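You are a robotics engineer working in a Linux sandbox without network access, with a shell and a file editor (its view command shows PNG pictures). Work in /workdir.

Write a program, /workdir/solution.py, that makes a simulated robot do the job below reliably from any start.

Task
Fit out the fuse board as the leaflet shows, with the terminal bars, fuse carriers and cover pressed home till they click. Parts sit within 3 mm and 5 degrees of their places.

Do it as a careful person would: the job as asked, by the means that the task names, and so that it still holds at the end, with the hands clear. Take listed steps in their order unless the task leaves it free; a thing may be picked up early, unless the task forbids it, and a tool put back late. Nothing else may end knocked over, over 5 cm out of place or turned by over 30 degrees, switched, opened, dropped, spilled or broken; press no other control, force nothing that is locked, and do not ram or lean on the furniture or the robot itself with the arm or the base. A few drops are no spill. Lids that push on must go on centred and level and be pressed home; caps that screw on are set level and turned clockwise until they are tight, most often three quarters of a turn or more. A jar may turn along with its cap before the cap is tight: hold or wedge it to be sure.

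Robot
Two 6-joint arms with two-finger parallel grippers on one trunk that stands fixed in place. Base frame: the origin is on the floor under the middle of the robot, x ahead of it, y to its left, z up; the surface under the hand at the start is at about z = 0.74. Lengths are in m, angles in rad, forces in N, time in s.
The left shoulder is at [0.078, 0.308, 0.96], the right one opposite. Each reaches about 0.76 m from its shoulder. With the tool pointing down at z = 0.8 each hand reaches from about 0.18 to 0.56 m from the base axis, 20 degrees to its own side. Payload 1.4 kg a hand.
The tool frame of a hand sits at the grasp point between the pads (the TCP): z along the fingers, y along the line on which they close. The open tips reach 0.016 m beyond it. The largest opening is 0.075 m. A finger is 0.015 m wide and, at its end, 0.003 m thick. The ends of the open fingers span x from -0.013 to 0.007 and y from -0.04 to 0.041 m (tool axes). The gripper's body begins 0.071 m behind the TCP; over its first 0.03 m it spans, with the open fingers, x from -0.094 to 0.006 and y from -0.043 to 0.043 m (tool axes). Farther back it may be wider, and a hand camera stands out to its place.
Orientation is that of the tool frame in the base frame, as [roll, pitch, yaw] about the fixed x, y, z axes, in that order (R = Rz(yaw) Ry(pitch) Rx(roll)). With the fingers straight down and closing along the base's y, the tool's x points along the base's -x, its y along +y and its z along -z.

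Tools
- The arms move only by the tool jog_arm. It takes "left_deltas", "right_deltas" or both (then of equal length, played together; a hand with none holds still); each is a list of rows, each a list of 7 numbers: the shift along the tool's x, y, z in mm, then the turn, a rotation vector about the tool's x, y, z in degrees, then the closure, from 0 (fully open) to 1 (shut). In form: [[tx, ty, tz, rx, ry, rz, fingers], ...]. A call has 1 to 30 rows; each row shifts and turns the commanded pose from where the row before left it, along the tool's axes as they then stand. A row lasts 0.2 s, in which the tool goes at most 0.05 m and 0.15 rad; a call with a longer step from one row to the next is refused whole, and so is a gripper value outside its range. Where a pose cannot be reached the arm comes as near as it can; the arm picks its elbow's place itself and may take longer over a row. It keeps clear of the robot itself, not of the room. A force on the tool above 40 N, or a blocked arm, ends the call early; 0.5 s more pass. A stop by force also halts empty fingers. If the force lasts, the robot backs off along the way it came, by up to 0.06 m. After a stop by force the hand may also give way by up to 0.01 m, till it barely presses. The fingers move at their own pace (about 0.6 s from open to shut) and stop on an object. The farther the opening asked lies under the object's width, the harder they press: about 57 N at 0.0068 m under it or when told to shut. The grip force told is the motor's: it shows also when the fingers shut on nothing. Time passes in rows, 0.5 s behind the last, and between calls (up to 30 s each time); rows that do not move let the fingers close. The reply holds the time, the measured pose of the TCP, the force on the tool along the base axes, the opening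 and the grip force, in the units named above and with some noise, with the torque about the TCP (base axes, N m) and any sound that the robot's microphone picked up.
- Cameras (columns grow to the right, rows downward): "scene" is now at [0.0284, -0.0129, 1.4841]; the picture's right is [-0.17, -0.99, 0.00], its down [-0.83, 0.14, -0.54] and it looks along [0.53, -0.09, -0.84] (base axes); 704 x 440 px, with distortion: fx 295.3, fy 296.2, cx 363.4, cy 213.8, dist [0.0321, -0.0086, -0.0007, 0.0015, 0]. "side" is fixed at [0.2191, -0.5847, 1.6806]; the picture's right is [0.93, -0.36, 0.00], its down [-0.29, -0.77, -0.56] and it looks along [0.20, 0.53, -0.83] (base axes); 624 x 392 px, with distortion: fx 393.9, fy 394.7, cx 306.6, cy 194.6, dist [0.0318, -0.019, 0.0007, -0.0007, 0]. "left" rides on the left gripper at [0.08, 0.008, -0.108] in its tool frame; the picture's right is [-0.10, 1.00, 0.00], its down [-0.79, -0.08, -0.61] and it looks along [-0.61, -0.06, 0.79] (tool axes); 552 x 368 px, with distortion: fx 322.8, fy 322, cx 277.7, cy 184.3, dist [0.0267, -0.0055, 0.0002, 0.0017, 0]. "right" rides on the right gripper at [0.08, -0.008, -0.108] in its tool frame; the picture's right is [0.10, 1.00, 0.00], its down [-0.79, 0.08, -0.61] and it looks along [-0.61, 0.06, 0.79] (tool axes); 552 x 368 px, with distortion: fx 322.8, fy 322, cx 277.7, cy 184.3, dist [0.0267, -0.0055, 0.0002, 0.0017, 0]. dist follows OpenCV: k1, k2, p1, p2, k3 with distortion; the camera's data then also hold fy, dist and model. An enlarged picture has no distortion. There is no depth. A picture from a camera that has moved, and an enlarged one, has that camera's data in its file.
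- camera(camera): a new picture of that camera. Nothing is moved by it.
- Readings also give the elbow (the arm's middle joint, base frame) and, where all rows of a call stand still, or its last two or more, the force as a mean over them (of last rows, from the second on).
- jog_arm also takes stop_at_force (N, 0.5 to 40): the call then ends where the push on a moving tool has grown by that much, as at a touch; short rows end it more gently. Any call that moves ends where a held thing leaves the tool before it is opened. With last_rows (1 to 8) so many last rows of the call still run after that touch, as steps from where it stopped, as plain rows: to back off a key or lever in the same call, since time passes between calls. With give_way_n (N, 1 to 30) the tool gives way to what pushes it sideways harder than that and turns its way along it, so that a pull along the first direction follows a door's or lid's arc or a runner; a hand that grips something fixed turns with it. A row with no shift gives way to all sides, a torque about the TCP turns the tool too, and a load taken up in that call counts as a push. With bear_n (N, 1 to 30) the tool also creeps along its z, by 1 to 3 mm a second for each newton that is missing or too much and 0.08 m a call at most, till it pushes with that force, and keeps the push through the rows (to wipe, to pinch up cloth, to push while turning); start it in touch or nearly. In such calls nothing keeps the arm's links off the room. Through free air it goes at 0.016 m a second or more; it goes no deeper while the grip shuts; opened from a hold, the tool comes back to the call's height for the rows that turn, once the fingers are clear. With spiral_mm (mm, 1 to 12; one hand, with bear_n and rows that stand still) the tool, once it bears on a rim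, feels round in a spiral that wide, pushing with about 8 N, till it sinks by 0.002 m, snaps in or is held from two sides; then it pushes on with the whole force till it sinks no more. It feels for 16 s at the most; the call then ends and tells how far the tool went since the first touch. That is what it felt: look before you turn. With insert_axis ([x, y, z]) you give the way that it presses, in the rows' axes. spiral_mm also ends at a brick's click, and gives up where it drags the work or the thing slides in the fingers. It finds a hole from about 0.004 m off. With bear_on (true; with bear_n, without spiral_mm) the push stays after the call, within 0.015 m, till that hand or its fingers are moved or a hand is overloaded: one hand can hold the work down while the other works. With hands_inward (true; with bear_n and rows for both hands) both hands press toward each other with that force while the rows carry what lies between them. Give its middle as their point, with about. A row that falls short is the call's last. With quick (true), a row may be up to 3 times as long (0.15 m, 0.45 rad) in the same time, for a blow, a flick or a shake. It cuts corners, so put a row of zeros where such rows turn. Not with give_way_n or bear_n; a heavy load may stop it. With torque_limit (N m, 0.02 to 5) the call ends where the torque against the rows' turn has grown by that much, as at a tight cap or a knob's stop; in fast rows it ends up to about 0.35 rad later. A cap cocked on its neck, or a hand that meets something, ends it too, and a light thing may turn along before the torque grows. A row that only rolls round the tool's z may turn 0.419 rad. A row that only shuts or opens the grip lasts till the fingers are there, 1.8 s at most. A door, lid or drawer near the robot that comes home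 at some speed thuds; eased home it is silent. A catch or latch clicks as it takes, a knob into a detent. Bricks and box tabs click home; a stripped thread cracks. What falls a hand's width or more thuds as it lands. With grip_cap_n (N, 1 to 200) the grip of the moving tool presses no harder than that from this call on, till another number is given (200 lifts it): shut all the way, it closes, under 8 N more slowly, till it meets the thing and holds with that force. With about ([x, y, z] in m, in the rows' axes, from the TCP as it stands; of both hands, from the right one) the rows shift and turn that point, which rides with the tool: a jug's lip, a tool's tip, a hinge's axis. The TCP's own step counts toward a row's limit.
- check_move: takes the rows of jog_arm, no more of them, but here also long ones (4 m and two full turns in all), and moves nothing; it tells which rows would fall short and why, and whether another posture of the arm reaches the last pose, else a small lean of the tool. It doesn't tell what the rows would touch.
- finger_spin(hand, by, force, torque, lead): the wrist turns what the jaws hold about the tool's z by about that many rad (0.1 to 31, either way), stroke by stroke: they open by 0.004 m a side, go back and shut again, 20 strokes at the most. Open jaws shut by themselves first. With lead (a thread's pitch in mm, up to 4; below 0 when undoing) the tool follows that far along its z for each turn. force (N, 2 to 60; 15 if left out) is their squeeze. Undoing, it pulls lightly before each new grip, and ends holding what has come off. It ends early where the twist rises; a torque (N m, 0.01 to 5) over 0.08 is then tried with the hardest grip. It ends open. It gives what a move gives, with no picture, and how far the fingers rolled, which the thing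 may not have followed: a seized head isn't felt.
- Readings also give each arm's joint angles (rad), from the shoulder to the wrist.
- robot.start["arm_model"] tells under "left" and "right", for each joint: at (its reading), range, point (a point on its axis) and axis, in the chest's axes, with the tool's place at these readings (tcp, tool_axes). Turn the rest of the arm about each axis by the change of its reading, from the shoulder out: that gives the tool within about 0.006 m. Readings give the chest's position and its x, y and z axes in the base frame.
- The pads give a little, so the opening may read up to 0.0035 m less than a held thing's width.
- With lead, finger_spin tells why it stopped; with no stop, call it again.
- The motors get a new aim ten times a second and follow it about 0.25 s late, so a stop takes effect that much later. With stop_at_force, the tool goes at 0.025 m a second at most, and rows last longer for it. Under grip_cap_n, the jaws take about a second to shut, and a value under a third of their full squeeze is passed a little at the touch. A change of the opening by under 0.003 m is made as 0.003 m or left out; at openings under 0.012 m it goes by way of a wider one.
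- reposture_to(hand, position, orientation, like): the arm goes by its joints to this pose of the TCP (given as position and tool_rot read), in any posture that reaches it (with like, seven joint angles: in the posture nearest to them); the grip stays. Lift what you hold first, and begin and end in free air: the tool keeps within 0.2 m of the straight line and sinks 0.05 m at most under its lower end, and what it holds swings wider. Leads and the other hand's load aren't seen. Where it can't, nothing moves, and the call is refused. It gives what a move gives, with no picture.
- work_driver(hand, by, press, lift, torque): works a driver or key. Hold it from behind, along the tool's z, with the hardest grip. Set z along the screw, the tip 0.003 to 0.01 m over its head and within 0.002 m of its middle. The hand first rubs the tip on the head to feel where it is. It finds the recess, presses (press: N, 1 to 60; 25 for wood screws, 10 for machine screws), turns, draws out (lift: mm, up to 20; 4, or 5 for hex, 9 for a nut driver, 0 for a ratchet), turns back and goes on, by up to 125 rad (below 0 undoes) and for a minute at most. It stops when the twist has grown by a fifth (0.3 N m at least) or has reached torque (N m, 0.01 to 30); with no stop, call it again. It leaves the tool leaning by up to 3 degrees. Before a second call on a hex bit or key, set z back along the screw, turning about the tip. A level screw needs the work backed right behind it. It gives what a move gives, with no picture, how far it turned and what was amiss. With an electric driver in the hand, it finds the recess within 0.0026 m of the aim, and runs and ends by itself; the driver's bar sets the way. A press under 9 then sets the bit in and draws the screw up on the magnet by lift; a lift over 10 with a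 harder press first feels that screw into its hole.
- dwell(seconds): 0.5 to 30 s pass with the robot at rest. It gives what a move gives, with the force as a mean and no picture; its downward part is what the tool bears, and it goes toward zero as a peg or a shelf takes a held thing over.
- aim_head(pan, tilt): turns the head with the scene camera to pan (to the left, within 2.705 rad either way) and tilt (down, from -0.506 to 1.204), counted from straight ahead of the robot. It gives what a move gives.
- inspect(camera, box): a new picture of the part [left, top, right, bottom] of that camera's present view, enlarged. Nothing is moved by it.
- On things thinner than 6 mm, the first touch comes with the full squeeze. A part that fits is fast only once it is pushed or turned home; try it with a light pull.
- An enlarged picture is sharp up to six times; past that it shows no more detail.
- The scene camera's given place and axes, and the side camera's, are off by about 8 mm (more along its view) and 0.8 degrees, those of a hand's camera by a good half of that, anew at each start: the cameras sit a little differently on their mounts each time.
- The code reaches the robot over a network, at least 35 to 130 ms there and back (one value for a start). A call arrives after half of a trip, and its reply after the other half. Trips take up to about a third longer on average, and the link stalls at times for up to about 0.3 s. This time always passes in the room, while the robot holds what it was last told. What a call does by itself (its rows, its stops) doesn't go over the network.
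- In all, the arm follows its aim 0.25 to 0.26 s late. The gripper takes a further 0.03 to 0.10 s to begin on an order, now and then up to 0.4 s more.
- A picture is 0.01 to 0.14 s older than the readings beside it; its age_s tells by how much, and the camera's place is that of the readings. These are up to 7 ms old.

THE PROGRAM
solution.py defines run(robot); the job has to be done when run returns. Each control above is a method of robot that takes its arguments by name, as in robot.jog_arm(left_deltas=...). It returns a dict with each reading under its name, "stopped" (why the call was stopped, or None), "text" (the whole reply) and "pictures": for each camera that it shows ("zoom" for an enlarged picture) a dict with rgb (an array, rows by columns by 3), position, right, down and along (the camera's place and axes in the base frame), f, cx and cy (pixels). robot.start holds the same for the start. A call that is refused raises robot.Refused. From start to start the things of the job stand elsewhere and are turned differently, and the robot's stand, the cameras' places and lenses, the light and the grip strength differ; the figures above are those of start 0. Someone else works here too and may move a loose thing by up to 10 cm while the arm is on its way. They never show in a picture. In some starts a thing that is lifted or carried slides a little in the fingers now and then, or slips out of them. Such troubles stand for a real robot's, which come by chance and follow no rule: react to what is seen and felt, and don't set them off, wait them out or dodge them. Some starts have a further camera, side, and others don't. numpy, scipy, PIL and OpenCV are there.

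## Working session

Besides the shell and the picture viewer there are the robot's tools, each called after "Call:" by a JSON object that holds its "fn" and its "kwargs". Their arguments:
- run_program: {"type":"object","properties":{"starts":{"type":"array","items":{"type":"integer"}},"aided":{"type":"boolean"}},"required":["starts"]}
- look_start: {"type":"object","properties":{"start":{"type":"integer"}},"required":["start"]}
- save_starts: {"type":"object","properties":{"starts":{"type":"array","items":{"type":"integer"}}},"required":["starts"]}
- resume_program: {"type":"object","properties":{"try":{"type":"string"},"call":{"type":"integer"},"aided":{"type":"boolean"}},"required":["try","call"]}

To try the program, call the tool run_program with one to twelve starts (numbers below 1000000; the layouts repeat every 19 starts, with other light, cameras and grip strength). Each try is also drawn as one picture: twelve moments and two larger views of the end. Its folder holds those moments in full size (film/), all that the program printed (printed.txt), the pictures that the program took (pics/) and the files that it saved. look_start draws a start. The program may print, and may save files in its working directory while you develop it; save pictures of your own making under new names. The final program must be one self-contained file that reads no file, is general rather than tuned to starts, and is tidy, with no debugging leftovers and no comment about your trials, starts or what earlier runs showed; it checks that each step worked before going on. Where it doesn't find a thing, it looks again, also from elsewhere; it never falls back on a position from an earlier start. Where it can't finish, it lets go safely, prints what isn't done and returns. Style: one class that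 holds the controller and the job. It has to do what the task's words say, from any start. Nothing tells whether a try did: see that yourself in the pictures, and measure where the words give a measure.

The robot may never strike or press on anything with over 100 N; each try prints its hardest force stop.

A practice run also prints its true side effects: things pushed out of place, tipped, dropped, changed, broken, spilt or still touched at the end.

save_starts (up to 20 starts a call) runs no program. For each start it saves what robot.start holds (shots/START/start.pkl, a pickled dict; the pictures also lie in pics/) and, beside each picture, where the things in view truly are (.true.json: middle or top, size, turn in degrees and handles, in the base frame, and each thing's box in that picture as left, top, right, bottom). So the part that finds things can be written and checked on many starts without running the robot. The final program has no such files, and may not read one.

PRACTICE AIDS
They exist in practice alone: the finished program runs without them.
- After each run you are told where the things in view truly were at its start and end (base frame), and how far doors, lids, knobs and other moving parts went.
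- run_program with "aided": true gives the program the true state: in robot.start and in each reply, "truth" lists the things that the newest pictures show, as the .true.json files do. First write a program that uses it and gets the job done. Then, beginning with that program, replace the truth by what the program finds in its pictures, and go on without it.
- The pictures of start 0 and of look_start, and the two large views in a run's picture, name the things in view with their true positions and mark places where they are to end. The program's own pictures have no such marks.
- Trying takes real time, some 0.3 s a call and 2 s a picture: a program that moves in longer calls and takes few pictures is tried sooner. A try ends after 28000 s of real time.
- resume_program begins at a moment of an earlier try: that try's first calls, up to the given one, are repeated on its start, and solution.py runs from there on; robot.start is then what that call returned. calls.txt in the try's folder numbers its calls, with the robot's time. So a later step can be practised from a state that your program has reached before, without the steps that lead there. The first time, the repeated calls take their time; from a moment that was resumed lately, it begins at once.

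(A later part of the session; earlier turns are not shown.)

```bash
cd /workdir; sed -n 1,400p src/f_job.py
```

```text
# ---------------------------------------------------------------- the controller and the job

LEANS = (-35, -30, -25, -20, -15, -10, 0, 10, 15, 20, 25, 30, 35, 40, 44, 48, 52, 56, 60, 64, 68)
DOWN = 5.0    # a shield that stands no higher over its seat than this is all the way in
FLEX = 0.45    # mm for each newton by which the arm bends without its readings showing it
AIMS = ((-0.6, 0), (-2.2, 0), (1.2, 0), (-0.6, 2), (-0.6, -2), (-4, 0), (3, 0),
        (-2.5, 2), (-2.5, -2), (1.2, 2), (1.2, -2), (-0.6, 0))    # where to try when a part lands on a rim
NUDGES = ((0, 0), (-4, 0), (4, 0), (0, 2), (0, -2))    # sideways forces that free a part hanging on an edge
PUSHES = (4, 10, 14, 18, 21, 24, 27, 30)    # the forces with which the fingertips press a part home
GRIP_DOUBT = spread((0.6, 1.8, 1.5), (1.5, 1, 1))    # of a part's pose in the hand
SLIDE_DOUBT = spread((0.3, 5, 4), (9, 1, 1))    # and what is added to that if the part has slid
FREE_PLACES = list(product((360, 405, 470), range(-120, 361, 60)))    # where parts may be put down on the way
FAR = 560.0    # a part that lies farther ahead may be out of a plain grip's reach
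SHAKE = (0, 0.5, -0.5, 0.5, -0.5, 0)    # small rolls of the hand, which free the joints from their friction


class FuseBoardJob:
    """Steps that fail raise RuntimeError; the hand then lets go, looks again and tries anew."""

    def __init__(self, robot):
        self.robot = robot
        self.sizes = {name: picture["rgb"].shape[1::-1] for name, picture in robot.start["pictures"].items()}
        self.arms = [make_arm(name, robot.start) for name in ("left", "right")]
        self.seats, self.loose, self.rack, self.mirages, self.doubted = seats(), [], [], [], set()
        self.board = self.leaflet = self.head = self.whole = self.moved = self.working = self.pressed = None
        self.take_readings(robot.start)
        for arm in self.arms:
            arm.aim = arm.read
            arm.eye = inverse(make_view(robot.start["pictures"][arm.name]).told) @ arm.read

    # ------------------------------------------------------------ moving

    def take_readings(self, reply):
        if self.pressed is not None and any(sound in str(reply.get("heard")) for sound in ("snap", "click")):
            self.pressed.filled = self.pressed.done = True
        for arm in self.arms:
            position, angles, joints = (reply[f"{arm.name}_{name}"] for name in ("position", "tool_rot", "joint angles"))
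            arm.posture = dict(position=position, orientation=angles, like=joints)
            arm.read = frame(np.array(position) * 1000, Rotation.from_euler("xyz", angles).as_matrix())
            arm.joints = solve(arm, arm.read, np.array(joints)[JOINTS])[0]
            arm.pose = true_pose(arm, arm.joints)
            arm.opening = reply[f"{arm.name}_opening"] * 1000
            arm.force = np.array(reply[f"{arm.name}_ft_force"]) #DEV

    def send(self, arm, aims=(), pace=30.0, still=0, pushing=False):
        """Leads the command through poses, in rows rounded as the robot rounds them; False if a push is stopped."""
        if arm is not self.moved:
            self.hold_still(arm)
        rows = []
        for aim in aims:
            start, twist = arm.aim, between(arm.aim, aim)
            count = int(max(np.linalg.norm(twist[:3]) / pace, np.linalg.norm(twist[3:]) / 0.12)) + 1
            for n in range(1, count + 1):
                row = between(arm.aim, start @ step(twist * n / count))
                rows.append([*row[:3].round(1), *np.degrees(row[3:]).round(2), arm.closure])
                arm.aim = arm.aim @ frame(rows[-1][:3]) @ spin(*rows[-1][3:6])
        rows = np.array(rows + [[0] * 6 + [arm.closure]] * still, float).tolist()
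        for first in range(0, len(rows), 30):
            reply = self.robot.jog_arm(**{f"{arm.name}_deltas": rows[first:first + 30]})
            self.take_readings(reply)
            if reply["stopped"] or "out of reach" in reply["text"]:
                self.hold_still(arm)
                if pushing and reply["stopped"]:
                    return False
                raise RuntimeError(f"the {arm.name} arm was stopped: {reply['stopped'] or 'out of reach'}")
        return True

    def hold_still(self, arm):
        """A stop of either arm changes the commands of both by unknown amounts; this sets one to its reading."""
        self.moved, arm.aim = arm, arm.read
        with suppress(self.robot.Refused):
            self.take_readings(self.robot.reposture_to(hand=arm.name, **arm.posture))

    def set_fingers(self, arm, opening):
        arm.closure = float(np.clip(1 - opening / FULL_OPENING, 0, 1))
        for _ in range(3):
            with suppress(RuntimeError):
                return self.send(arm, still=3)
        raise RuntimeError(f"the {arm.name} fingers do not move")

    def reach(self, arm, target):
        joints, room = joints_for(arm, target)
        if room < 2:
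            raise RuntimeError(f"the {arm.name} arm cannot reach {target[:3, 3].round()}")
        return joints

    def command(self, arm, target, force=0.0, point=None, aside=(0, 0)):
        """The command that holds the tool at a pose while a point of it pushes down, and perhaps aside."""
        joints = self.reach(arm, target)
        weight = 0 if arm.held is None else KINDS[arm.held.thing.kind].weight
        lead = give(arm, joints, (*aside, weight - force), (0, 0, 0) if point is None else point - target[:3, 3])
        return frame(arm.trim) @ forward(arm, np.clip(joints + lead, arm.low + 0.02, arm.high - 0.02))[0]

    def glide(self, arm, target, pace=10.0, shake=SHAKE):
        """Goes straight to a nearby pose; gives how far the tool stays off, along the base axes."""
        aim = self.command(arm, target)
        self.send(arm, [aim @ spin(z=roll) for roll in shake], pace)
        return (arm.pose - target)[:3, 3]

    def settle(self, arm, target, within=1.0, pace=10.0, rounds=5):
        """Glides to a pose and trims the command until the tool is there."""
        for count in range(rounds):
            miss = self.glide(arm, target, pace)
            note('  settle', miss) #DEV
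            if np.linalg.norm(miss[:2]) < within and abs(miss[2]) < 2 + within:
                break
            arm.trim = np.clip(arm.trim - (0.4 if count else 0.15) * miss, (-4, -4, -4), (4, 4, 12))
        return miss

    def rise(self, arm, height, pace=6.0):
        """Goes straight up, and a little towards the robot if the arm is at full stretch."""
        target = drawn_back(arm, raised(arm.pose, height), 7)
        for _ in range(3):
            if self.glide(arm, target, pace, SHAKE[-3:])[2] > -4:
                break

    def sweep(self, arm, *stations, pace=35.0):
        """A free move by the joints, through these joint angles."""
        path = [solve(arm, arm.aim, arm.joints)[0]]
        for joints in np.clip(stations, arm.low + 0.04, arm.high - 0.04):
            path += list(np.linspace(path[-1], joints, int(np.abs(joints - path[-1]).max() / 0.11) + 2)[1:])
        arm.trim = np.zeros(3)
        self.send(arm, [forward(arm, joints)[0] for joints in path[1:]], pace)

    def known(self, without=None):
        things = [(thing.model, thing.pose) for thing in self.loose if thing is not without]
        return [(self.board_model(), self.board), self.leaflet, *things]

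    def obstacles(self, without=None):
        return self.known(without) + self.rack

    def travel(self, arm, target):
        """Goes to a pose over everything in between, and not along the leaflet at the back."""
        points = hand_points(FULL_OPENING * (1 - arm.closure) if arm.held is None else arm.opening)
        if arm.held is not None:
            points = np.r_[points, apply(arm.held.pose, surface_points(arm.held.model))]
        start, obstacles = arm.pose, self.obstacles()
        drawn = [frame((min(0, 600 - pose[0, 3]), 0, 0)) @ pose for pose in (start, target)]
        way = [start, *drawn, target] if np.linalg.norm((start - target)[:2, 3]) > 60 else [start, target]
        level = min(max(start[2, 3], target[2, 3]), min(start[2, 3], target[2, 3]) + 60)
        floor = TABLE_Z + (62 if len(way) > 2 else 15)
        for lift in (0, 12, 25, 40, 55, 70, 90, 115):
            stations = [joints_for(arm, drawn_back(arm, raised(pose, max(0, level + lift - pose[2, 3])), 11))[0]
                        for pose in way]
            swept = np.concatenate([apply(true_pose(arm, joints), points)
                                    for a, b in zip(stations, stations[1:])
                                    for joints in np.linspace(a, b, int(np.abs(a - b).max() / 0.04) + 2)])
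            if swept[:, 2].min() > floor and clearance(swept, obstacles) > 12:
                break
        pace = 35 if arm.held is None else 25
        if level + lift > start[2, 3] + 10:
            self.sweep(arm, stations[0], pace=pace)
        self.sweep(arm, *stations[1:], pace=pace)
        if np.linalg.norm((true_pose(arm, stations[-1]) - target)[:3, 3]) > 2:
            self.sweep(arm, self.reach(arm, target), pace=15)

    def park(self, arm):
        """Takes the hand out of the head camera's view and out of the other hand's way."""
        target = pointing((170, arm.side * 540, 950), arm.side * 45)
        if self.board is None:
            self.sweep(arm, self.reach(arm, target))
        elif np.linalg.norm((arm.pose - target)[:3, 3]) > 60:
            self.travel(arm, target)

    def approach(self, arm, target, opening):
        """Parks the other hand and brings this one, empty, to a pose."""
        self.park(self.arms[arm is self.arms[0]])
        self.working, arm.closure = arm, float(1 - opening / FULL_OPENING)
        self.travel(arm, target)

    def bear(self, arm, target, force, point=None, aside=(0, 0)):
        """Pushes a point down with a force; gives how far the tool is off the target."""
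        aim = self.command(arm, target, force, point, aside)
        kept_up = self.send(arm, [aim @ spin(z=roll) for roll in SHAKE[-3:]], pace=10, pushing=True)
        miss = (arm.pose - target)[:3, 3] + (0, 0, FLEX * force * kept_up)
        note('bear', force, np.array(aside, float), arm.force, miss, between(target, arm.pose)[3:] * 57.3, self.pressed and self.pressed.done) #DEV
        return miss

    def strength(self, arm, target, point):
        """The hardest push that the arm can keep up in this pose."""
        return MOST_GIVE / np.abs(give(arm, joints_for(arm, target)[0], (0, 0, -1), point - target[:3, 3])).max()

    # ------------------------------------------------------------ seeing

    def picture(self, camera, box=None):
        box = (0, 0, *self.sizes[camera]) if box is None else box
        return make_view(self.robot.inspect(camera=camera, box=[int(side) for side in box])["pictures"]["zoom"])

    def zoom_on(self, name, whole, camera, middle, reach):
        """An enlarged part of a camera's whole picture that holds the table this far round a point."""
        box = np.array(list(product((-1, 1), (-1, 1), (0, 1)))) * (*reach, 50) + (*middle[:2], TABLE_Z)
        pixels = project(whole, apply(inverse(camera), box))
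        low, high = np.clip(pixels.min(0), 0, whole.size - 30), np.clip(pixels.max(0), 30, whole.size)
        return self.picture(name, np.minimum([*low, *high], self.sizes[name] * 2))

    def board_model(self, without=None):
        blocks = board_blocks()
        for seat in self.seats:
            if seat.filled and seat is not without:
                shape = KINDS[seat.kind]
                size = np.abs(seat.pose[:3, :3] @ shape.size)
                blocks.append(block(*apply(seat.pose, (0, 0, shape.base)), size, seat.colour, shape.radius, 0.4))
        return solid(blocks)

    def find_the_board(self):
        """Finds the board, from it the head camera's true pose, and the leaflet behind it."""
        for pan, tilt in ((0.0, 0.95), (0.15, 0.9), (-0.15, 1.0)):
            self.take_readings(self.robot.aim_head(pan=pan, tilt=tilt))
            self.whole = self.picture("scene")
            rough = find_board(self.whole)
            if rough is None:
                continue
            view = self.zoom_on("scene", self.whole, self.whole.told, rough[:3, 3], (110, 215))
            fit = locate(view, self.board_model(), inverse(view.told) @ rough, spread(8, 1.5))
            if fit.quality > 0.5:
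                board = levelled(view.told @ fit.pose, TABLE_Z)
                self.head = board @ inverse(fit.pose)
                self.leaflet = find_leaflet(self.whole, self.head, board)
                if self.leaflet is not None:
                    self.board = board
                    return
        raise RuntimeError("the board and its leaflet are not to be seen")

    def unseen(self):
        """The kinds and colours of the parts that are neither on the board nor known to lie elsewhere."""
        wanted = Counter((seat.kind, seat.colour) for seat in self.seats if not seat.filled)
        return list((wanted - Counter((thing.kind, thing.colour) for thing in self.loose)).elements())

    def chart(self, views, camera, spared=()):
        """The map of some pictures without the things that are known already, save their boxes of some colours."""
        views, spared = [copied(view) for view in views], [RGB[colour] for colour in spared]
        for view, (model, pose) in product(views, self.known()):
            for span, colour in zip(model.span, model.colour):
                if tuple(colour) not in spared:
                    hide(view, apply(inverse(camera) @ pose, list(product(*span))), 1)
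        return table_map(views, camera)

    def take_stock(self, name, whole, camera, views, untouched=()):
        """Adds the parts that a camera's pictures show; it looks closely at those that may have fallen."""
        for thing in find_parts(self.chart(views, camera), self.unseen(), self.mirages):
            if (thing.kind, thing.colour) not in self.doubted or any(same_place(thing, other) for other in untouched):
                self.loose.append(thing)
            elif thing.kind == "cover":
                thing.flat, thing.doubt = False, ASKEW_DOUBT
                self.loose.append(thing)
        note('stock', len(self.loose), self.unseen()) #DEV
        for kind, colour in (part for part in self.unseen() if part in self.doubted and part[0] != "cover"):
            chart = self.chart(views, camera, ("wood", "housing"))
            things = [discount(examine(self.zoom_on(name, whole, camera, point, (60, 60)), chart, kind, colour, point,
                                       self.obstacles()), self.mirages) for point in patches(chart, colour)]
            for t in things: note('  fallen', t.score, t.flat, apply(t.pose, middle_of(kind)[:3, 3]), t.pose[2, :3], heading(t.pose @ lie_of(t.pose))) #DEV
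            self.loose += sorted((thing for thing in things if thing.score > 0.27), key=lambda thing: thing.score)[-1:]

    def survey(self):
        """Finds the parts that are not yet on the board; the hands look for those hidden from the head."""
        for arm in self.arms:
            self.park(arm)
        self.doubted |= {(thing.kind, thing.colour) for thing in self.loose if thing.handled}
        untouched, self.loose = [thing for thing in self.loose if not thing.handled], []
        views = [self.zoom_on("scene", self.whole, self.head, (550, y), (260, 240)) for y in (-340, 0, 340)]
        self.take_stock("scene", self.whole, self.head, views, untouched)
        note('survey', len(self.loose)) #DEV
        for arm, (x, y) in product(self.arms[::-1], ((540, 470), (540, 380), (530, 290), (490, 200), (440, 110))):
            if self.unseen():
                self.approach(arm, drawn_back(arm, pointing((x, arm.side * y, 880), -arm.side * 80), 12), 0)
                view = self.look(arm)
                self.take_stock(arm.name, view, arm.pose @ inverse(arm.eye), [view], untouched)
        self.doubted |= set(self.unseen())
        racked = [(solid(rack_blocks()), thing.pose) for thing in self.loose if thing.ground == "wood"]
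        self.rack = max(racked, self.rack, key=len)

    def calibrate_camera(self, arm):
        """Finds where the hand's camera truly sits from the fingertips, which stay dark on any background."""
        def misfit(twist):
            return np.r_[(project(view, apply(arm.eye @ step(twist), tips)) - found).ravel(),
                         twist[:3] * 0.05, twist[3:] * 40]
        self.set_fingers(arm, FULL_OPENING)
        tips, pictures = (APEX + (0, arm.opening / 2, 0)) * [(1, -1, 1), (1, 1, 1)], []
        for x, y, lean in ((300, 350, -10), (280, 280, -15), (260, 380, -20), (330, 420, -5), (250, 310, -10)):
            self.sweep(arm, self.reach(arm, pointing((x, arm.side * y, 930), 0, lean)))
            view = self.picture(arm.name)
            pictures.append(view.rgb)
            view.rgb = np.max(pictures, 0)
            found = [find_apex(view, pixel) for pixel in project(view, apply(arm.eye, tips))]
            if len(pictures) >= 3 and all(pixel is not None for pixel in found):
                result = least_squares(misfit, np.zeros(6))
                note('eye', result.x * DEG, result.cost) #DEV
                if result.cost < 1.0:
                    arm.eye = arm.eye @ step(result.x)
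                    return
        raise RuntimeError(f"the {arm.name} fingertips are not to be seen")

    def calibrate_arm(self, arm):
        """Looks at the board from several postures to learn the arm's errors."""
        self.park(self.arms[arm is self.arms[0]])
        good = 0
        for x, y, z, yaw, lean in ((80, -60, 160, 0, 15), (30, -30, 125, 0, 35), (110, -40, 120, 75, -20),
                                   (100, -70, 140, -25, 10), (60, -50, 170, 20, 25), (20, -80, 150, 0, 20)):
            target = pointing(apply(self.board, (-arm.side * x, y, z)), arm.side * yaw, lean)
            self.sweep(arm, self.reach(arm, drawn_back(arm, target, 14)))
            good += self.sight_board(arm, self.look(arm), tries=1200 if good else 3000) is not None
            if good == 3:
                return
        raise RuntimeError(f"the {arm.name} camera does not make out the board")

    def look(self, arm):
        view = self.picture(arm.name)
        hide_hand(view, arm.eye, arm.opening)
        return view

    def sight_board(self, arm, view, covered=(), tries=800):
        """Learns from the board where the arm is; gives the board's pose in the camera's frame, or None."""
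        view = copied(view)
        if len(covered):
            hide(view, covered, 6)
        doubt, tool = tool_doubt(arm), inverse(self.board) @ arm.pose
        fit = locate(view, self.board_model(), arm.eye @ inverse(tool), carried(doubt, tool), tries=tries)
        seen = self.board @ inverse(fit.pose) @ arm.eye
        cov, surprise = carried(fit.cov, inverse(seen) @ self.board), between(arm.pose, seen)
        note('board', fit.match, fit.quality, surprise * DEG, np.sqrt(np.diag(cov)) * DEG) #DEV
        if fit.match < 0.5 or fit.quality < 0.45 or surprise @ np.linalg.solve(doubt + cov, surprise) > 50:
            return None
        learn(arm, seen, cov)
        arm.pose = true_pose(arm, arm.joints)
        return fit.pose

    def sight_loose(self, arm, thing, closely=None):
        """A loose part's pose as this arm has to reckon with it here; closely: its pose in the last sighting."""
        view, camera, lie = self.look(arm), arm.eye @ inverse(arm.pose), lie_of(thing.pose)
        around = self.known(thing) if thing.ground == "wood" else self.obstacles(thing)
        others = [(model, camera @ place) for model, place in around
                  if np.linalg.norm((place - thing.pose)[:2, 3]) < 90 + 0.9 * model.span.max()]
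        doubt = carried(tool_doubt(arm), inverse(thing.pose @ lie) @ arm.pose) + thing.doubt
        guesses = [] if closely is None else [(closely, spread(1.5, (0.4, 0.4, 2) if thing.flat else 2))]
        for pose, cov in (*guesses, (thing.pose, doubt)):
            fit = locate_part(view, turned_model(thing.model, lie), camera @ pose @ lie, cov, others, tries=600)
            note('loose', fit.match, fit.quality, between(camera @ pose @ lie, fit.pose) * DEG) #DEV
            if fit.quality > 0.45 and fit.match + fit.quality > 0.95:
                pose = inverse(camera) @ fit.pose @ lie.T
                pose = levelled(pose) if thing.flat else pose
                thing.pose = raised(pose, thing.pose[2, 3] - pose[2, 3])
                return pose
        self.mirages.append(thing.pose)
        raise RuntimeError(f"the {thing.colour} {thing.kind} is not where it was")

    def sight_held(self, arm, view):
        """Measures anew how the part lies in the hand, where it may have slid; tells whether it was made out."""
        held = arm.held
        others = [(self.board_model(), arm.eye @ inverse(arm.pose) @ self.board)]
        near = locate(view, held.model, arm.eye @ held.gripped, GRIP_DOUBT, others, tries=500)
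        far = locate_part(view, held.model, arm.eye @ held.gripped, GRIP_DOUBT + SLIDE_DOUBT, others, tries=500)
        for fit in near, far: note('held', fit.match, fit.quality, between(arm.eye @ held.gripped, fit.pose) * DEG) #DEV
        fit = far if far.match + far.quality > near.match + near.quality + 0.22 else near
        if fit.quality > 0.4:
            held.pose = inverse(arm.eye) @ fit.pose
        return fit.quality > 0.4

    def sight_seated(self, arm, seat):
        """The pose, in its seat's frame, of a part that has been let go there; None if it is not made out."""
        view, model = self.look(arm), part_model(seat.kind, seat.colour)
        place = arm.eye @ inverse(arm.pose) @ self.board @ seat.pose
        board = self.sight_board(arm, view, apply(raised(place, 2), corners(model)[::len(model.span)]))
        board = place @ inverse(seat.pose) if board is None else board
        for doubt in spread((0.8, 1, 2.5), (4, 3, 1)), spread((3, 1.5, 2.5), (4, 9, 1)):
            fit = locate(view, model, board @ raised(seat.pose, 1), doubt, [(self.board_model(seat), board)], tries=500)
            note('seated', fit.match, fit.quality, between(board @ seat.pose, fit.pose) * DEG) #DEV
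            if fit.quality > 0.4:
                return inverse(board @ seat.pose) @ fit.pose
        return None

    def lies_flat(self, arm, seat):
        pose = self.sight_seated(arm, seat)
        return pose is not None and np.linalg.norm(pose[:3, 3]) < 2.5 and pose[2, 2] > np.cos(np.radians(4))

    # ------------------------------------------------------------ planning

    def strain(self, arm, tool, opening, obstacles, least_room=9):
        """A cost for a tool pose, from the room that joints and hand have and from mishaps at like poses."""
        points = apply(tool, hand_points(opening))
        if points[:, 2].min() < TABLE_Z - 3.5 or np.linalg.norm(apply(tool, WRIST) - arm.points[0]) > WRIST_REACH:
            return np.inf
        room = joints_for(arm, raised(tool, 10))[1]
        gap = clearance(points, obstacles) if room > least_room else 0
        shunned = sum(15 + 25 * (np.linalg.norm(between(pose, tool)[3:]) < 0.15)
                      for pose in arm.failures if np.linalg.norm((pose - tool)[:3, 3]) < 30)
        return np.inf if gap < 0.5 else 0.15 * max(0, 22 - room) ** 2 + 8 * max(0, 3 - gap) + shunned

    def hands(self, least=-90, most=90):
        return [(number, lean) for number in (0, 1) for lean in LEANS if least <= lean <= most]

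    def ways_to_take(self, thing, pose, hands, slants=()):
        """The best grip on a thing at this pose, for each (arm's number, lean) that has one."""
        around, points, ways = self.obstacles(thing), surface_points(thing.model), {}
        slants = slants if pose[2, 2] > 0.999 else ()
        slants = [(0, 0), *dict.fromkeys((a * roll, b * skew) for roll, skew in slants for a in (-1, 1) for b in (-1, 1)
                                         if clearance(apply(pose @ spin(z=b * skew), points), around) > 4)]
        for hand, (roll, skew), flip, slack in product(hands, slants, (0, 180), (14, 8)):
            cost, best = 1.5 * abs(roll) + 0.7 * abs(skew) + 14 - slack, ways.get(hand, Record(cost=np.inf))
            if cost < best.cost:
                grip = grasp(thing.kind, hand[1], flip, roll, skew)
```

```bash
cd /workdir; sed -n 400,790p src/f_job.py
```

```text
                grip = grasp(thing.kind, hand[1], flip, roll, skew)
                opening = opening_for(thing.kind, hand[1], roll, skew, slack)
                cost += self.strain(self.arms[hand[0]], pose @ grip, opening, around)
                if cost < best.cost:
                    ways[hand] = Record(cost=cost, grip=grip, hold=grasp(thing.kind, hand[1]),
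                                        width=KINDS[thing.kind].size[0], opening=opening)
                    ways[hand].roll, ways[hand].skew = roll, skew #DEV
        return ways

    def ways_to_set(self, thing, goal, hands, tilts=()):
        """The best turn of a held thing at its goal, for each (arm's number, lean) that has one."""
        width, around, ways = KINDS[thing.kind].size[0], self.obstacles(thing), {}
        for (number, lean), flip, tilt in product(hands, (0, 180), both_ways(tilts)):
            turned = spin(z=flip) @ frame((0, 0, 0.09 * abs(tilt))) @ spin(y=tilt)
            tool = raised(goal @ turned @ grasp(thing.kind, lean), 3)
            cost = self.strain(self.arms[number], tool, width + 2, around) + 3 * abs(tilt) + 0.5 * abs(lean - 5)
            if cost < ways.get((number, lean), Record(cost=np.inf)).cost:
                ways[number, lean] = Record(cost=cost, turned=turned)
        return ways

    def plan(self, thing, takings, settings):
        """The best pair of a way to take a thing and a way to set it down, or None."""
        return cheapest(Record(thing=thing, arm=self.arms[number], lean=lean, take=take, spot=None,
                               turned=settings[number, lean].turned,
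                               cost=take.cost + settings[number, lean].cost + 10 * (self.arms[number] is not self.working))
                        for (number, lean), take in takings.items() if (number, lean) in settings)

    def plan_relay(self, thing, settings):
        """A plan that takes a thing, lying as it does, to a free spot from where it could be fitted if upright."""
        shape, middle, lie = KINDS[thing.kind], middle_of(thing.kind), lie_of(thing.pose)
        upright, (width, _, height) = middle @ lie @ inverse(middle), shape.size @ np.abs(lie[:3, :3])
        takings = self.ways_to_take(thing, thing.pose @ upright, self.hands(), shape.slants)
        hands = sorted(takings, key=lambda hand: takings[hand].cost + 0.5 * abs(hand[1]))[:3]
        around, points, plans = self.obstacles(thing), surface_points(thing.model), []
        for place, yaw in product(FREE_PLACES, (-90, -45, 0, 45)) if hands else ():
            spot = frame((*place, TABLE_Z + shape.below + (height - shape.size[2]) / 2)) @ spin(z=yaw)
            if clearance(apply(spot, points), around) > 25:
                there = self.plan(thing, takings, self.ways_to_set(thing, spot, hands))
                onward = there and self.plan(thing, self.ways_to_take(thing, spot, settings), settings)
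                if onward:
                    there.spot, there.turned = spot @ inverse(upright), upright @ there.turned @ inverse(upright)
                    there.cost += onward.cost + 0.03 * np.linalg.norm((spot - thing.pose)[:2, 3])
                    plans.append(there)
        for take in takings.values():
            take.grip, take.hold = upright @ take.grip, upright @ take.hold
            take.width, take.opening = width, min(take.opening + width - take.width, FULL_OPENING)
        return cheapest(plans)

    def ways_to_turn(self, thing, pose, places, most):
        """Plans, the best first, that lay a thing down at some place with at most so many turns left to do."""
        around, plans = self.obstacles(thing), []
        for rest, arm in product(resting_poses(thing.kind), self.arms):
            turns, takings = turns_left(thing.kind, rest), {}
            for take in all_grips(thing.kind) if turns <= most else ():
                cost = take.cost + awkwardness(pose @ take.grip, take.opening) + awkwardness(rest @ take.grip, take.opening)
                best = takings.get(take.way, (np.inf,))[0]
                if cost < best and (cost := cost + self.strain(arm, pose @ take.grip, take.opening, around, 13)) < best:
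                    takings[take.way] = cost, take
            takings = sorted(takings.values(), key=lambda pair: pair[0])[:6]
            for place, yaw in product(places, range(0, 360, 30)):
                spot = frame((*place, 0)) @ spin(z=yaw) @ rest
                plans.append(cheapest(
                    Record(thing=thing, arm=arm, take=take, spot=spot, turned=np.eye(4), place=place, turns=turns,
                           cost=cost + 50 * turns + self.strain(arm, spot @ take.grip, take.opening, around, 13))
                    for cost, take in takings))
        return sorted((plan for plan in plans if plan and plan.cost < np.inf), key=lambda plan: plan.cost)

    def plan_turn(self, thing, settings):
        """A plan that lays a fallen or hemmed-in part down where it can be fitted from, or else turned further."""
        around = self.obstacles(thing)
        places = [place for place in FREE_PLACES if clearance(np.array([(*place, TABLE_Z + 8)]), around, 50) == 50]
        places = sorted(places, key=lambda place: np.linalg.norm(place - thing.pose[:2, 3]))[:7]
        plans = self.ways_to_turn(thing, thing.pose, places, turns_left(thing.kind, thing.pose) + (not thing.flat))
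        for plan in plans[:80]:
            if self.plan(thing, self.ways_to_take(thing, plan.spot, settings), settings):
                return plan
        return next((plan for plan in plans[:80] if self.ways_to_turn(thing, plan.spot, [plan.place], plan.turns - 1)), None)

    def plan_drag(self, thing):
        """A plan that hooks a far part from behind and draws it nearer along the table."""
        around, plans, near_enough = self.obstacles(thing), [], min(660, thing.pose[0, 3] - 60)
        for arm, lean, flip, beyond in product(self.arms, range(-58, 59, 4), (0, 180), (10, 7, 4)):
            lie = lie_of(thing.pose) @ spin(z=flip)
            grip, back = hook(thing.kind, lie, lean, beyond), -np.sign(lean) * levelled(thing.pose @ lie)[:3, 0]
            cost = self.strain(arm, thing.pose @ grip, 0, around, 4) if abs(lean) > 20 else np.inf
            for length in range(15, 151, 15) if cost < np.inf else ():
                pose = frame(back * length) @ thing.pose
                if (clearance(apply(pose, surface_points(thing.model)), around) < 18
                        or self.strain(arm, pose @ grip, 0, around, 4) == np.inf):
                    break
                plans.append(Record(thing=thing, arm=arm, grip=grip, shift=back * length,
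                                    cost=cost + 0.5 * abs(lean) - 3 * beyond + max(pose[0, 3], near_enough) + 0.1 * length))
        return cheapest(plans)

    # ------------------------------------------------------------ handling parts

    def holds(self, arm):
        return arm.held is not None and abs(arm.opening + 1 - arm.held.width) < 3

    def pick(self, plan):
        """Takes a part and lifts it; gives False if, seen from near, it calls for another plan."""
        arm, thing, take = plan.arm, plan.thing, plan.take
        arm.goal = thing.pose @ take.grip
        over = depth_of_grip(thing.model, thing.pose, arm.goal, take.width) + 9
        self.approach(arm, drawn_back(arm, raised(arm.goal, over + 16), 9), take.opening)
        pose = self.sight_loose(arm, thing)
        if joints_for(arm, raised(pose @ take.grip, 10))[1] < 6:
            return False
        self.settle(arm, drawn_back(arm, raised(pose @ take.grip, over), 5), 2.0)
        target, thing.handled = self.sight_loose(arm, thing, pose) @ take.grip, True
        miss = self.settle(arm, target, 1.2, pace=3, rounds=4)
        if miss[2] > 3.2:
            raise RuntimeError(f"the fingers do not get down beside the {thing.colour} {thing.kind}")
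        self.set_fingers(arm, 0)
        note('gripped', miss, arm.opening) #DEV
        held = frame(-miss @ target[:3, :3] * (1, 0, 1)) @ inverse(take.hold)
        after = make_thing(thing.kind, thing.colour, *((thing.pose, thing.ground) if plan.spot is None else [plan.spot]))
        rest = arm.joints if plan.spot is None else joints_for(arm, plan.spot @ plan.turned @ inverse(held))[0]
        arm.held = Record(thing=after, model=part_model(thing.kind, thing.colour), width=take.width,
                          pose=held, gripped=held, rest=rest)
        after.handled = True
        if not self.holds(arm):
            arm.held = None
            self.set_fingers(arm, max(take.opening, arm.opening + 6))
            raise RuntimeError(f"the fingers missed the {thing.colour} {thing.kind}")
        self.loose = [other for other in self.loose if other is not thing]
        self.send(arm, [self.command(arm, drawn_back(arm, raised(arm.pose, KINDS[thing.kind].below + rise), 5))
                        for rise in (3, 8, 14, 22)], pace=5)
        if not self.holds(arm):
            raise RuntimeError(f"the {thing.colour} {thing.kind} has slipped out of the hand")
        return True

    def let_go(self, arm, target, slack):
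        """Keeps the part lightly down on its place, opens the fingers a little and takes them straight up."""
        with suppress(RuntimeError):
            self.send(arm, [self.command(arm, target, 1.2)], pace=15)
        note('eased', (arm.pose - target)[:3, 3]) #DEV
        held, arm.held = arm.held, None
        self.set_fingers(arm, held.width + slack)
        self.rise(arm, depth_of_grip(held.model, target @ held.pose, target, held.width) + 16, pace=4)

    def put_down(self, arm):
        """Stands the held part on its resting place on the table, or in the rack's slots."""
        thing, below, goal = arm.held.thing, KINDS[arm.held.thing.kind].below, true_pose(arm, arm.held.rest)
        self.travel(arm, drawn_back(arm, raised(goal, below + 22), 9))
        for offset in AIMS if thing.ground == "wood" else [(0, 0)]:
            target = drawn_back(arm, frame((*offset, 0)) @ goal, 5)
            self.settle(arm, drawn_back(arm, raised(target, below + 8), 5), 1.0 if thing.ground == "wood" else 3.0)
            self.glide(arm, target, pace=2)
            if self.bear(arm, target, 2)[2] < 9:
                break
        thing.pose = levelled(arm.pose @ arm.held.pose, thing.pose[2, 3])
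        self.loose.append(thing)
        self.let_go(arm, target, 10)

    def drag(self, plan):
        """Hooks a part from behind with the shut fingers and draws it along the table."""
        arm, thing = plan.arm, plan.thing
        arm.goal = thing.pose @ plan.grip
        self.approach(arm, drawn_back(arm, raised(arm.goal, 30), 11), 0)
        pose = self.sight_loose(arm, thing)
        if joints_for(arm, raised(pose @ plan.grip, 10))[1] < 2.5:
            return
        self.settle(arm, raised(pose @ plan.grip, 14), 2.0)
        target = self.sight_loose(arm, thing, pose) @ plan.grip
        self.glide(arm, target, pace=3)
        note('hooked', (arm.pose - target)[:3, 3]) #DEV
        self.send(arm, [self.command(arm, frame(plan.shift * share) @ target, 1.5) for share in np.linspace(0, 1, 8)],
                  pace=6)
        note('dragged', (arm.pose - target)[:3, 3], arm.force) #DEV
        self.rise(arm, 30)
        thing.pose = frame(plan.shift) @ thing.pose
        self.sight_loose(arm, thing)

    def line_up(self, arm, place, height):
        """Holds the part true over a place; gives the tool's pose for the part at that place."""
        for count in range(4):
            self.settle(arm, raised(place @ inverse(arm.held.pose), height + (0 if count else 5)), 1.0 if count else 2.5)
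            view = self.look(arm)
            seen = self.sight_held(arm, view)
            board = self.sight_board(arm, view, apply(arm.eye @ arm.held.pose, corners(arm.held.model)))
            if seen and board is not None and count:
                note('off', (self.board @ inverse(board) @ arm.eye @ arm.held.pose - place)[:3, 3]) #DEV
                break
        target = place @ inverse(arm.held.pose)
        if np.linalg.norm((arm.pose - target)[:2, 3]) > 1:
            self.settle(arm, raised(target, height))
        return target

    def press_in(self, arm, target, seat):
        """Lowers the held part into its seat and presses it down; the seat is filled if it goes in."""
        shape, self.pressed = KINDS[seat.kind], seat
        point = apply(target @ arm.held.pose, (0, 0, shape.base + shape.size[2] / 2))
        self.glide(arm, target, pace=2)
        height = self.bear(arm, target, 4, point)[2]
        if height > shape.caught:
            return
        most = max(1.25 * self.strength(arm, target, point), 11)
        for force in (force for force in shape.pushes if force <= most and not seat.done):
            for aside in NUDGES:
                height = self.bear(arm, target, force, point, aside)[2]
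                if height < shape.firm or seat.done:
                    break
        seat.filled = seat.done or height < shape.firm

    def insert(self, seat, plan):
        """Fits the held part into its seat, trying all round the aim if it lands on a rim."""
        arm, shape, place = plan.arm, KINDS[seat.kind], self.board @ seat.pose @ plan.turned
        target = arm.goal = place @ inverse(arm.held.pose)
        mishaps = 0
        for offset in AIMS:
            try:
                if np.linalg.norm((arm.pose - target)[:2, 3]) > 20:
                    self.travel(arm, raised(target, shape.entry + 16))
                target = self.line_up(arm, frame((*offset, 0)) @ place, shape.entry + 6)
                self.press_in(arm, target, seat)
            except RuntimeError as mishap:
                note('mishap', mishap) #DEV
                print(f"{seat.name}: {mishap}")
                arm.held.pose, mishaps = arm.held.gripped, mishaps + 1
                if not seat.filled:
                    self.retreat(arm)
            if seat.filled or not self.holds(arm) or mishaps == 4:
                break
        if not seat.filled:
            raise RuntimeError(f"the {seat.name} is not in")
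        self.let_go(arm, target, shape.release)
        if seat.kind == "shield":
            seat.done = self.lies_flat(arm, seat)

    def plan_push(self, seat, gripping):
        """The arm, tool pose and opening with which a part in its seat can be pressed hardest, and the point."""
        place, shape = self.board @ seat.pose, KINDS[seat.kind]
        point, leans = apply(place, (0, 0, shape.press[0])), range(0, 50, 5)
        if gripping:
            ways = [(raised(place @ grasp(seat.kind, lean, flip), 5), shape.size[0] + slack)
                    for lean, flip, slack in product(leans, (0, 180), (16, 6))]
        else:
            ways = [(poking(point, yaw, lean), shape.press[1]) for lean, yaw in product(leans, (-30, -15, 0, 15, 30))]
        around = [(self.board_model(seat), self.board), *self.obstacles()[1:]]
        return cheapest(Record(arm=arm, target=target, opening=opening, point=point,
                               cost=0.3 * self.strain(arm, raised(target, 4), opening, around) - 0.1 * opening
                               + 4 * (arm is not self.working) - self.strength(arm, target, point))
                        for arm, (target, opening) in product(self.arms, ways))

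    def push_home(self, seat):
        """Presses a part that lies in its seat, ever harder until it clicks.

        The fingertips do that from above; but they can tip a tall carrier over, so that is gripped if it will serve.
        """
        gripping = seat.kind == "carrier" and seat.pushed % 3 < 2
        plan = self.plan_push(seat, gripping)
        arm, target, seat.pushed = plan.arm, plan.target, seat.pushed + 1
        note('== push', seat.name, arm.name, gripping, plan.opening, between(pointing(plan.point), target)[3:] * 57.3, self.strength(arm, target, plan.point)) #DEV
        arm.goal, over = target, 14 + 6 * gripping
        self.approach(arm, raised(target, over + 14), plan.opening)
        pose = self.sight_seated(arm, seat)
        if seat.kind == "carrier" and pose is not None:
            target = frame(self.board[:3, 0] * apply(pose, (0, 0, top_of(seat.kind)))[0]) @ target
        self.settle(arm, raised(target, over), 1.0)
        self.pressed = seat
        first = self.glide(arm, target, pace=3)
        note('down', first) #DEV
        most = min(1.4 * self.strength(arm, target, plan.point) + 2, PUSHES[-1]) * (first[2] < 5 or not gripping)
        try:
            if gripping and most:
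                self.set_fingers(arm, 0)
            for force in (force for force in PUSHES if force <= most):
                miss = self.bear(arm, target, force, plan.point)
                seat.done |= seat.kind == "shield" and miss[2] < DOWN
                drift = np.abs((miss - first) @ self.board[:3, :2]) / (3 + 5 * gripping, 4 + 0.2 * force)
                if seat.done or drift.max() > 1 or not -8 < miss[2] < 13:
                    break
        finally:
            self.send(arm, [self.command(arm, raised(plan.target, -3 * gripping), 1.2 * gripping)], pace=15, pushing=True)
            self.set_fingers(arm, plan.opening)
        self.rise(arm, over + 11, pace=4)
        if not seat.done:
            raise RuntimeError(f"the {seat.name} does not click")

    def fill(self, seat):
        """Gets a fitting part into a seat, by way of the table if it lies awkwardly."""
        shape = KINDS[seat.kind]
        for _ in range(8):
            things = [thing for thing in self.loose if (thing.kind, thing.colour) == (seat.kind, seat.colour)]
            if not things:
                raise RuntimeError(f"there is no {seat.colour} {seat.kind} to be seen")
            settings = self.ways_to_set(things[0], self.board @ seat.pose, self.hands(*shape.leans), shape.tilts)
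            takings = [self.ways_to_take(thing, thing.pose, settings, () if shape.tilts else shape.slants) for thing in things]
            if plan := cheapest(self.plan(thing, ways, settings) for thing, ways in zip(things, takings)):
                note('==', seat.name, plan.arm.name, plan.lean, plan.take.roll, plan.take.skew, plan.take.opening, plan.cost, 'tilt', np.degrees(np.arcsin(plan.turned[2, 0]))) #DEV
                if self.pick(plan):
                    return self.insert(seat, plan)
                continue
            upright = [thing for thing in things if turns_left(seat.kind, thing.pose) == 0]
            far = [thing for thing in things if thing.pose[0, 3] > FAR and abs(thing.pose[2, 1]) < 0.3]
            if plan := (cheapest(self.plan_relay(thing, settings) for thing in upright)
                        or cheapest(self.plan_turn(thing, settings) for thing in things if seat.kind != "cover")
                        or cheapest(self.plan_relay(thing, settings) for thing in far if seat.kind == "bar")):
                note('== move', plan.thing.pose[:3, 3], plan.thing.pose[2, :3], plan.arm.name, getattr(plan.take, 'way', None) or (plan.lean, plan.take.roll, plan.take.skew), plan.take.opening, plan.cost, 'to', plan.spot[:3, 3], plan.spot[2, :3], (plan.thing.pose @ plan.take.grip)[:3, 2], (plan.spot @ plan.turned @ plan.take.hold)[:3, 2]) #DEV
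                if self.pick(plan):
                    self.put_down(plan.arm)
                    if plan.thing.pose[2, 2] < 0.99 or plan.spot[2, 2] < 0.99:
                        self.survey()
            elif plan := cheapest(self.plan_drag(thing) for thing in far):
                note('== drag', plan.thing.pose[:2, 3], plan.arm.name, plan.shift) #DEV
                self.drag(plan)
            else:
                break
        self.mirages += [thing.pose for thing in things]
        raise RuntimeError(f"the {seat.colour} {seat.kind} cannot be got at")

    def prepare(self):
        for arm in self.arms:
            self.calibrate_camera(arm)
            self.park(arm)
        self.find_the_board()
        for arm in self.arms:
            self.calibrate_arm(arm)
        self.survey()

    def retreat(self, arm):
        """Lifts the hand clear, also through the stops that friction causes at full stretch."""
        target = drawn_back(arm, raised(arm.pose, 30), 16)
        for _ in range(6):
            with suppress(RuntimeError):
                self.glide(arm, target, 6, [0])
                return

    def free_hand(self):
        """After a mishap: lifts the working hand clear and puts what it holds back where that came from."""
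        arm, self.pressed = self.working, None
        if arm is not None:
            self.retreat(arm)
            if self.holds(arm):
                self.put_down(arm)
            elif arm.held is not None:
                self.loose.append(arm.held.thing)
            arm.held = None

    def persist(self, seat, task, state):
        """Works on a seat until it is in this state, looking the table over again after each mishap."""
        self.mirages = []
        for arm in self.arms:
            arm.failures = []
        for attempt in range(7):
            try:
                if attempt:
                    self.free_hand()
                    self.survey()
                if not getattr(seat, state):
                    task(seat)
                self.pressed = None
                return
            except RuntimeError as mishap:
                note('MISHAP', mishap) #DEV
                print(f"{seat.name}: {mishap}")
                if self.working is not None:
                    self.working.failures.append(self.working.goal)
        raise RuntimeError(f"the {seat.name} could not be fitted")

    def run(self):
        try:
            self.prepare()
            for seat in self.seats:
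                self.persist(seat, self.fill, "filled")
                self.persist(seat, self.push_home, "done")
        except RuntimeError as mishap:
            print(f"Stopping: {mishap}.")
            for _ in range(3):
                with suppress(RuntimeError):
                    self.free_hand()
        for arm in self.arms:
            with suppress(RuntimeError):
                self.park(arm)
        missing = [seat.name for seat in self.seats if not seat.done]
        print("Not done: " + ", ".join(missing) + "." if missing else "The fuse board is fitted out.")


def run(robot):
    FuseBoardJob(robot).run()
```

```bash
cd /workdir; cat tmp/t_h.py; echo; cat tmp/t_c.py; cat n.sh; ls runs | tail -30
```

```text
from bench import *
for run,job,truth,views in cases(int(sys.argv[1]),2,['050_']):
    wanted=job.unseen(); hit=set(); bad=[]
    for n,v,cam in hand_views(run):
        for t in find_parts(job.chart([v],cam),wanted,[]):
            k=[i for i,u in enumerate(truth) if is_true(t,[u],16)]
            if k: hit|=set(k)
            else: bad.append((n,t.kind,t.colour,t.pose[:2,3].round().tolist(),round(float(t.score),2)))
    print(run,'unseen',[(t.kind,t.colour,t.pose[:2,3].round().tolist()) for i,t in enumerate(truth) if i not in hit],'BAD',bad,flush=True)

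from bench import *
main.note=lambda *a: NOTES.append(a); NOTES=[]
for run,job,truth,views in cases(0,1,['050_']):
    chart=job.chart(views,job.head); o=[]
    for c in pickle.load(open(rundir(run)+'/views.pkl','rb')):
        if c[0]=='close':
            v=make_view(load(picfile(run,c[1]))); p=apply(c[4],middle_of(c[2])[:3,3]); eye=job.head[:3,3]; p=p+(eye-p)*(760-p[2])/(eye-p)[2]
            t=examine(v,chart,c[2],c[3],p,job.rack); o.append(f'{c[2][0]} {NOTES[-1][4]:.2f}>{t.score:.2f} t{np.degrees(np.arccos(t.pose[2,2])):.0f} d{np.linalg.norm((t.pose-c[4])[:3,3]):.0f}')
    print(run,chart.balance,' | '.join(o),flush=True)
    if '123' in run:
        for n,p in ((76,(347.1,18,760)),(77,(449.7,-331.6,760)),(78,(435.9,-390.9,760)),(171,(449.4,51.4,760))):
            t=examine(make_view(load(picfile('048_start123',n))),chart,'bar','brass',np.array(p),job.obstacles()); print('   ',n,f'{NOTES[-1][4]:.2f}>{t.score:.2f}')
#!/bin/bash
# n.sh RUN [from-call] [to-call] : notes without tracebacks (RUN may be 026_start20)
grep -v "^ *File\|^    \+[^ 0-9]\|^Trace" $(ls -d runs/$1* | head -1)/notes.txt | awk -v f=${2:-0} -v t=${3:-99999} '($1+0>=f && $1+0<=t) || $1+0==0' | sed 's/; the commanded pose is now the measured one//; s/(the readings are from after the stop)//; s/the force on the tool passed its limit/FORCE/' | cut -c1-170
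042_start98
043_start97
044_start100
044_start101
044_start102
044_start103
044_start104
044_start105
044_start106
044_start99
045_start103
046_start99
047_start99
048_start107
048_start108
048_start109
048_start110
048_start111
048_start112
048_start113
048_start114
048_start115
048_start118
048_start123
048_start124
050_start110
050_start123
050_start18
050_start58
050_start80
```

```bash
cd /workdir; python3 build.py; python3 -c "import solution"; cat tmp/bench.py; cat src/dev.py
```

```text
import sys,os; sys.path.insert(0,'/workdir')
import main; from main import *
from show import *
main.note=lambda *a:None
np.set_printoptions(precision=2,suppress=True,linewidth=200)
LAY={k:pickle.loads(v) for k,v in pickle.load(open('/workdir/tmp/lay2.pkl','rb')).items()}
def extend():
    S=pickle.load(open('/workdir/tmp/surveys.pkl','rb'))
    for d in sorted(glob.glob('/workdir/runs/0[45]*')):
        run=os.path.basename(d)
        if run in S or int(run[:3])<48: continue
        try: L=getlog(run)
        except Exception: continue
        c=min(L.states)
        if c>60: continue
        n=int([l for l in L.lines if ' stock ' in l][0].split()[0])
        S[run]=(L.states[c],[picfile(run,k) for k in (n-2,n-1,n)])
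    pickle.dump(S,open('/workdir/tmp/surveys.pkl','wb')); print(len(S))
def cases(part=0,parts=1,only=None):
    S=pickle.load(open('/workdir/tmp/surveys.pkl','rb'))
    for run,(blob,files) in list(S.items())[part::parts]:
        if only and not any(o in run for o in only): continue
        job=FuseBoardJob.__new__(FuseBoardJob); vars(job).update(pickle.loads(blob)); job.seats=seats(); job.mirages=[]
        lay=LAY[int(run.split('start')[1])%19]; T=job.board@inverse(lay['board'])
        if not hasattr(job,'leaflet'): job.leaflet=(lay['leaflet'][0],T@lay['leaflet'][1])
        truth=[make_thing(t.kind,t.colour,T@t.pose,t.ground) for t in lay['loose']]
        job.rack=[(solid(rack_blocks()),t.pose) for t in truth if t.ground=='wood']; job.loose=[]
        yield run,job,truth,[make_view(load(f)) for f in files]
def hand_views(run):
    for o in pickle.load(open(rundir(run)+'/views.pkl','rb')):
        if o[0]=='hand':
            v=make_view(load(picfile(run,o[1]))); v.free=cv2.imdecode(o[3],0); yield o[1],v,o[2]
def is_true(t,truth,d=14): return any((t.kind,t.colour)==(u.kind,u.colour) and np.linalg.norm((t.pose-u.pose)[:2,3])<d and abs(t.pose[:3,0]@u.pose[:3,0])>.97 for u in truth)
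if __name__=='__main__': extend()
import pickle, time, traceback
DEG = np.array([1, 1, 1, 57.3, 57.3, 57.3])
LOG = Record(n=0, clock=0.0, fits=[], calls=[], lines=[], states={})
def note(*a):
    f = lambda x: ('[' + ' '.join(f'{v:.1f}' for v in x) + ']' if isinstance(x, np.ndarray) else f'{x:.2f}' if isinstance(x, (float, np.floating)) else str(x))
    LOG.lines.append(f'{LOG.n:4d} {LOG.clock:5.0f} ' + ' '.join(map(f, a)))
class Proxy:
    def __init__(s, robot): s._r = robot; s.start = robot.start; s.Refused = robot.Refused
    def __getattr__(s, name):
        def f(**k):
            LOG.n += 1
            r = getattr(s._r, name)(**k)
            if 'clock' in r:
                LOG.clock = r['clock']
                LOG.calls.append((LOG.n, name, k, {a: b for a, b in r.items() if a not in ('pictures', 'text')}))
                odd = [l for l in r['text'].split('\n') if not l.startswith(('left_', 'right_', 'clock', 'chest', 'head pan', 'left joints', 'right joints', 'stops so far', 'truth'))]
                if odd: note('TEXT', ' / '.join(odd)[:300])
            elif 'pictures' in r: r['pictures']['zoom']['call'] = LOG.n
            return r
        return f
_make_view, _locate = make_view, locate
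def make_view(p):
    v = _make_view(p); v.call = p.get('call'); return v
def locate(view, model, prior, cov, others=(), tries=1200):
    fit = _locate(view, model, prior, cov, others, tries)
    if tries != 300: LOG.fits.append(dict(call=view.call, free=cv2.imencode('.png', view.free)[1], model=model, prior=prior, cov=cov, others=others, tries=tries, fit=fit, line=len(LOG.lines)))
    return fit
def checkpoint(job):
    open('notes.txt', 'w').write('\n'.join(LOG.lines) + '\n')
    LOG.states[LOG.n] = pickle.dumps({k: v if k != 'whole' else Record(f=v.f, centre=v.centre, told=v.told, size=v.size) for k, v in vars(job).items() if k not in ('robot', 'prepare')})
_fill = FuseBoardJob.fill
def fill(self, seat):
    self.send(self.moved or self.arms[0], still=1); checkpoint(self); note('checkpoint'); return _fill(self, seat)
FuseBoardJob.fill = fill
_push = FuseBoardJob.push_home
def push_home(self, seat):
    self.send(self.moved or self.arms[0], still=1); checkpoint(self); note('checkpoint'); return _push(self, seat)
FuseBoardJob.push_home = push_home
def script(job): job.run()
RESUME = None; FIRST = {}
def run(robot):
    try:
        if RESUME:
            import base64, zlib
            call, blob = RESUME[min(RESUME, key=lambda c: abs(c - robot.start['clock']))]
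            job = FuseBoardJob.__new__(FuseBoardJob); vars(job).update(pickle.loads(zlib.decompress(base64.b64decode(blob)))); job.robot = Proxy(robot); LOG.n = call
            job.prepare = lambda: None; job.mirages = []; job.take_readings(robot.start)
            if not hasattr(job, 'moved'): job.moved = None
            if not hasattr(job, 'rack'):
                job.loose = [make_thing(t.kind, t.colour, t.pose, t.ground) for t in job.loose]; job.doubted = set()
                first = pickle.loads(zlib.decompress(base64.b64decode(FIRST[call]))) if call in FIRST else vars(job)
                job.rack = [(solid(rack_blocks()), t.pose) for t in first['loose'] if t.ground == 'wood']
            job.whole.size = np.array(job.sizes['scene'])
            old = job.seats; job.seats = seats()
            for a, b in zip(old, job.seats): b.filled = a.filled; b.done = getattr(a, 'done', a.filled)
        else: job = FuseBoardJob(Proxy(robot))
        script(job)
    except Exception:
        note(traceback.format_exc()); print(traceback.format_exc()[-600:])
    finally:
        import resource; note('cpu', time.process_time(), 'MB', resource.getrusage(0).ru_maxrss / 1000)
        open('notes.txt', 'w').write('\n'.join(LOG.lines) + '\n'); pickle.dump(LOG, open('log.pkl', 'wb'))
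```

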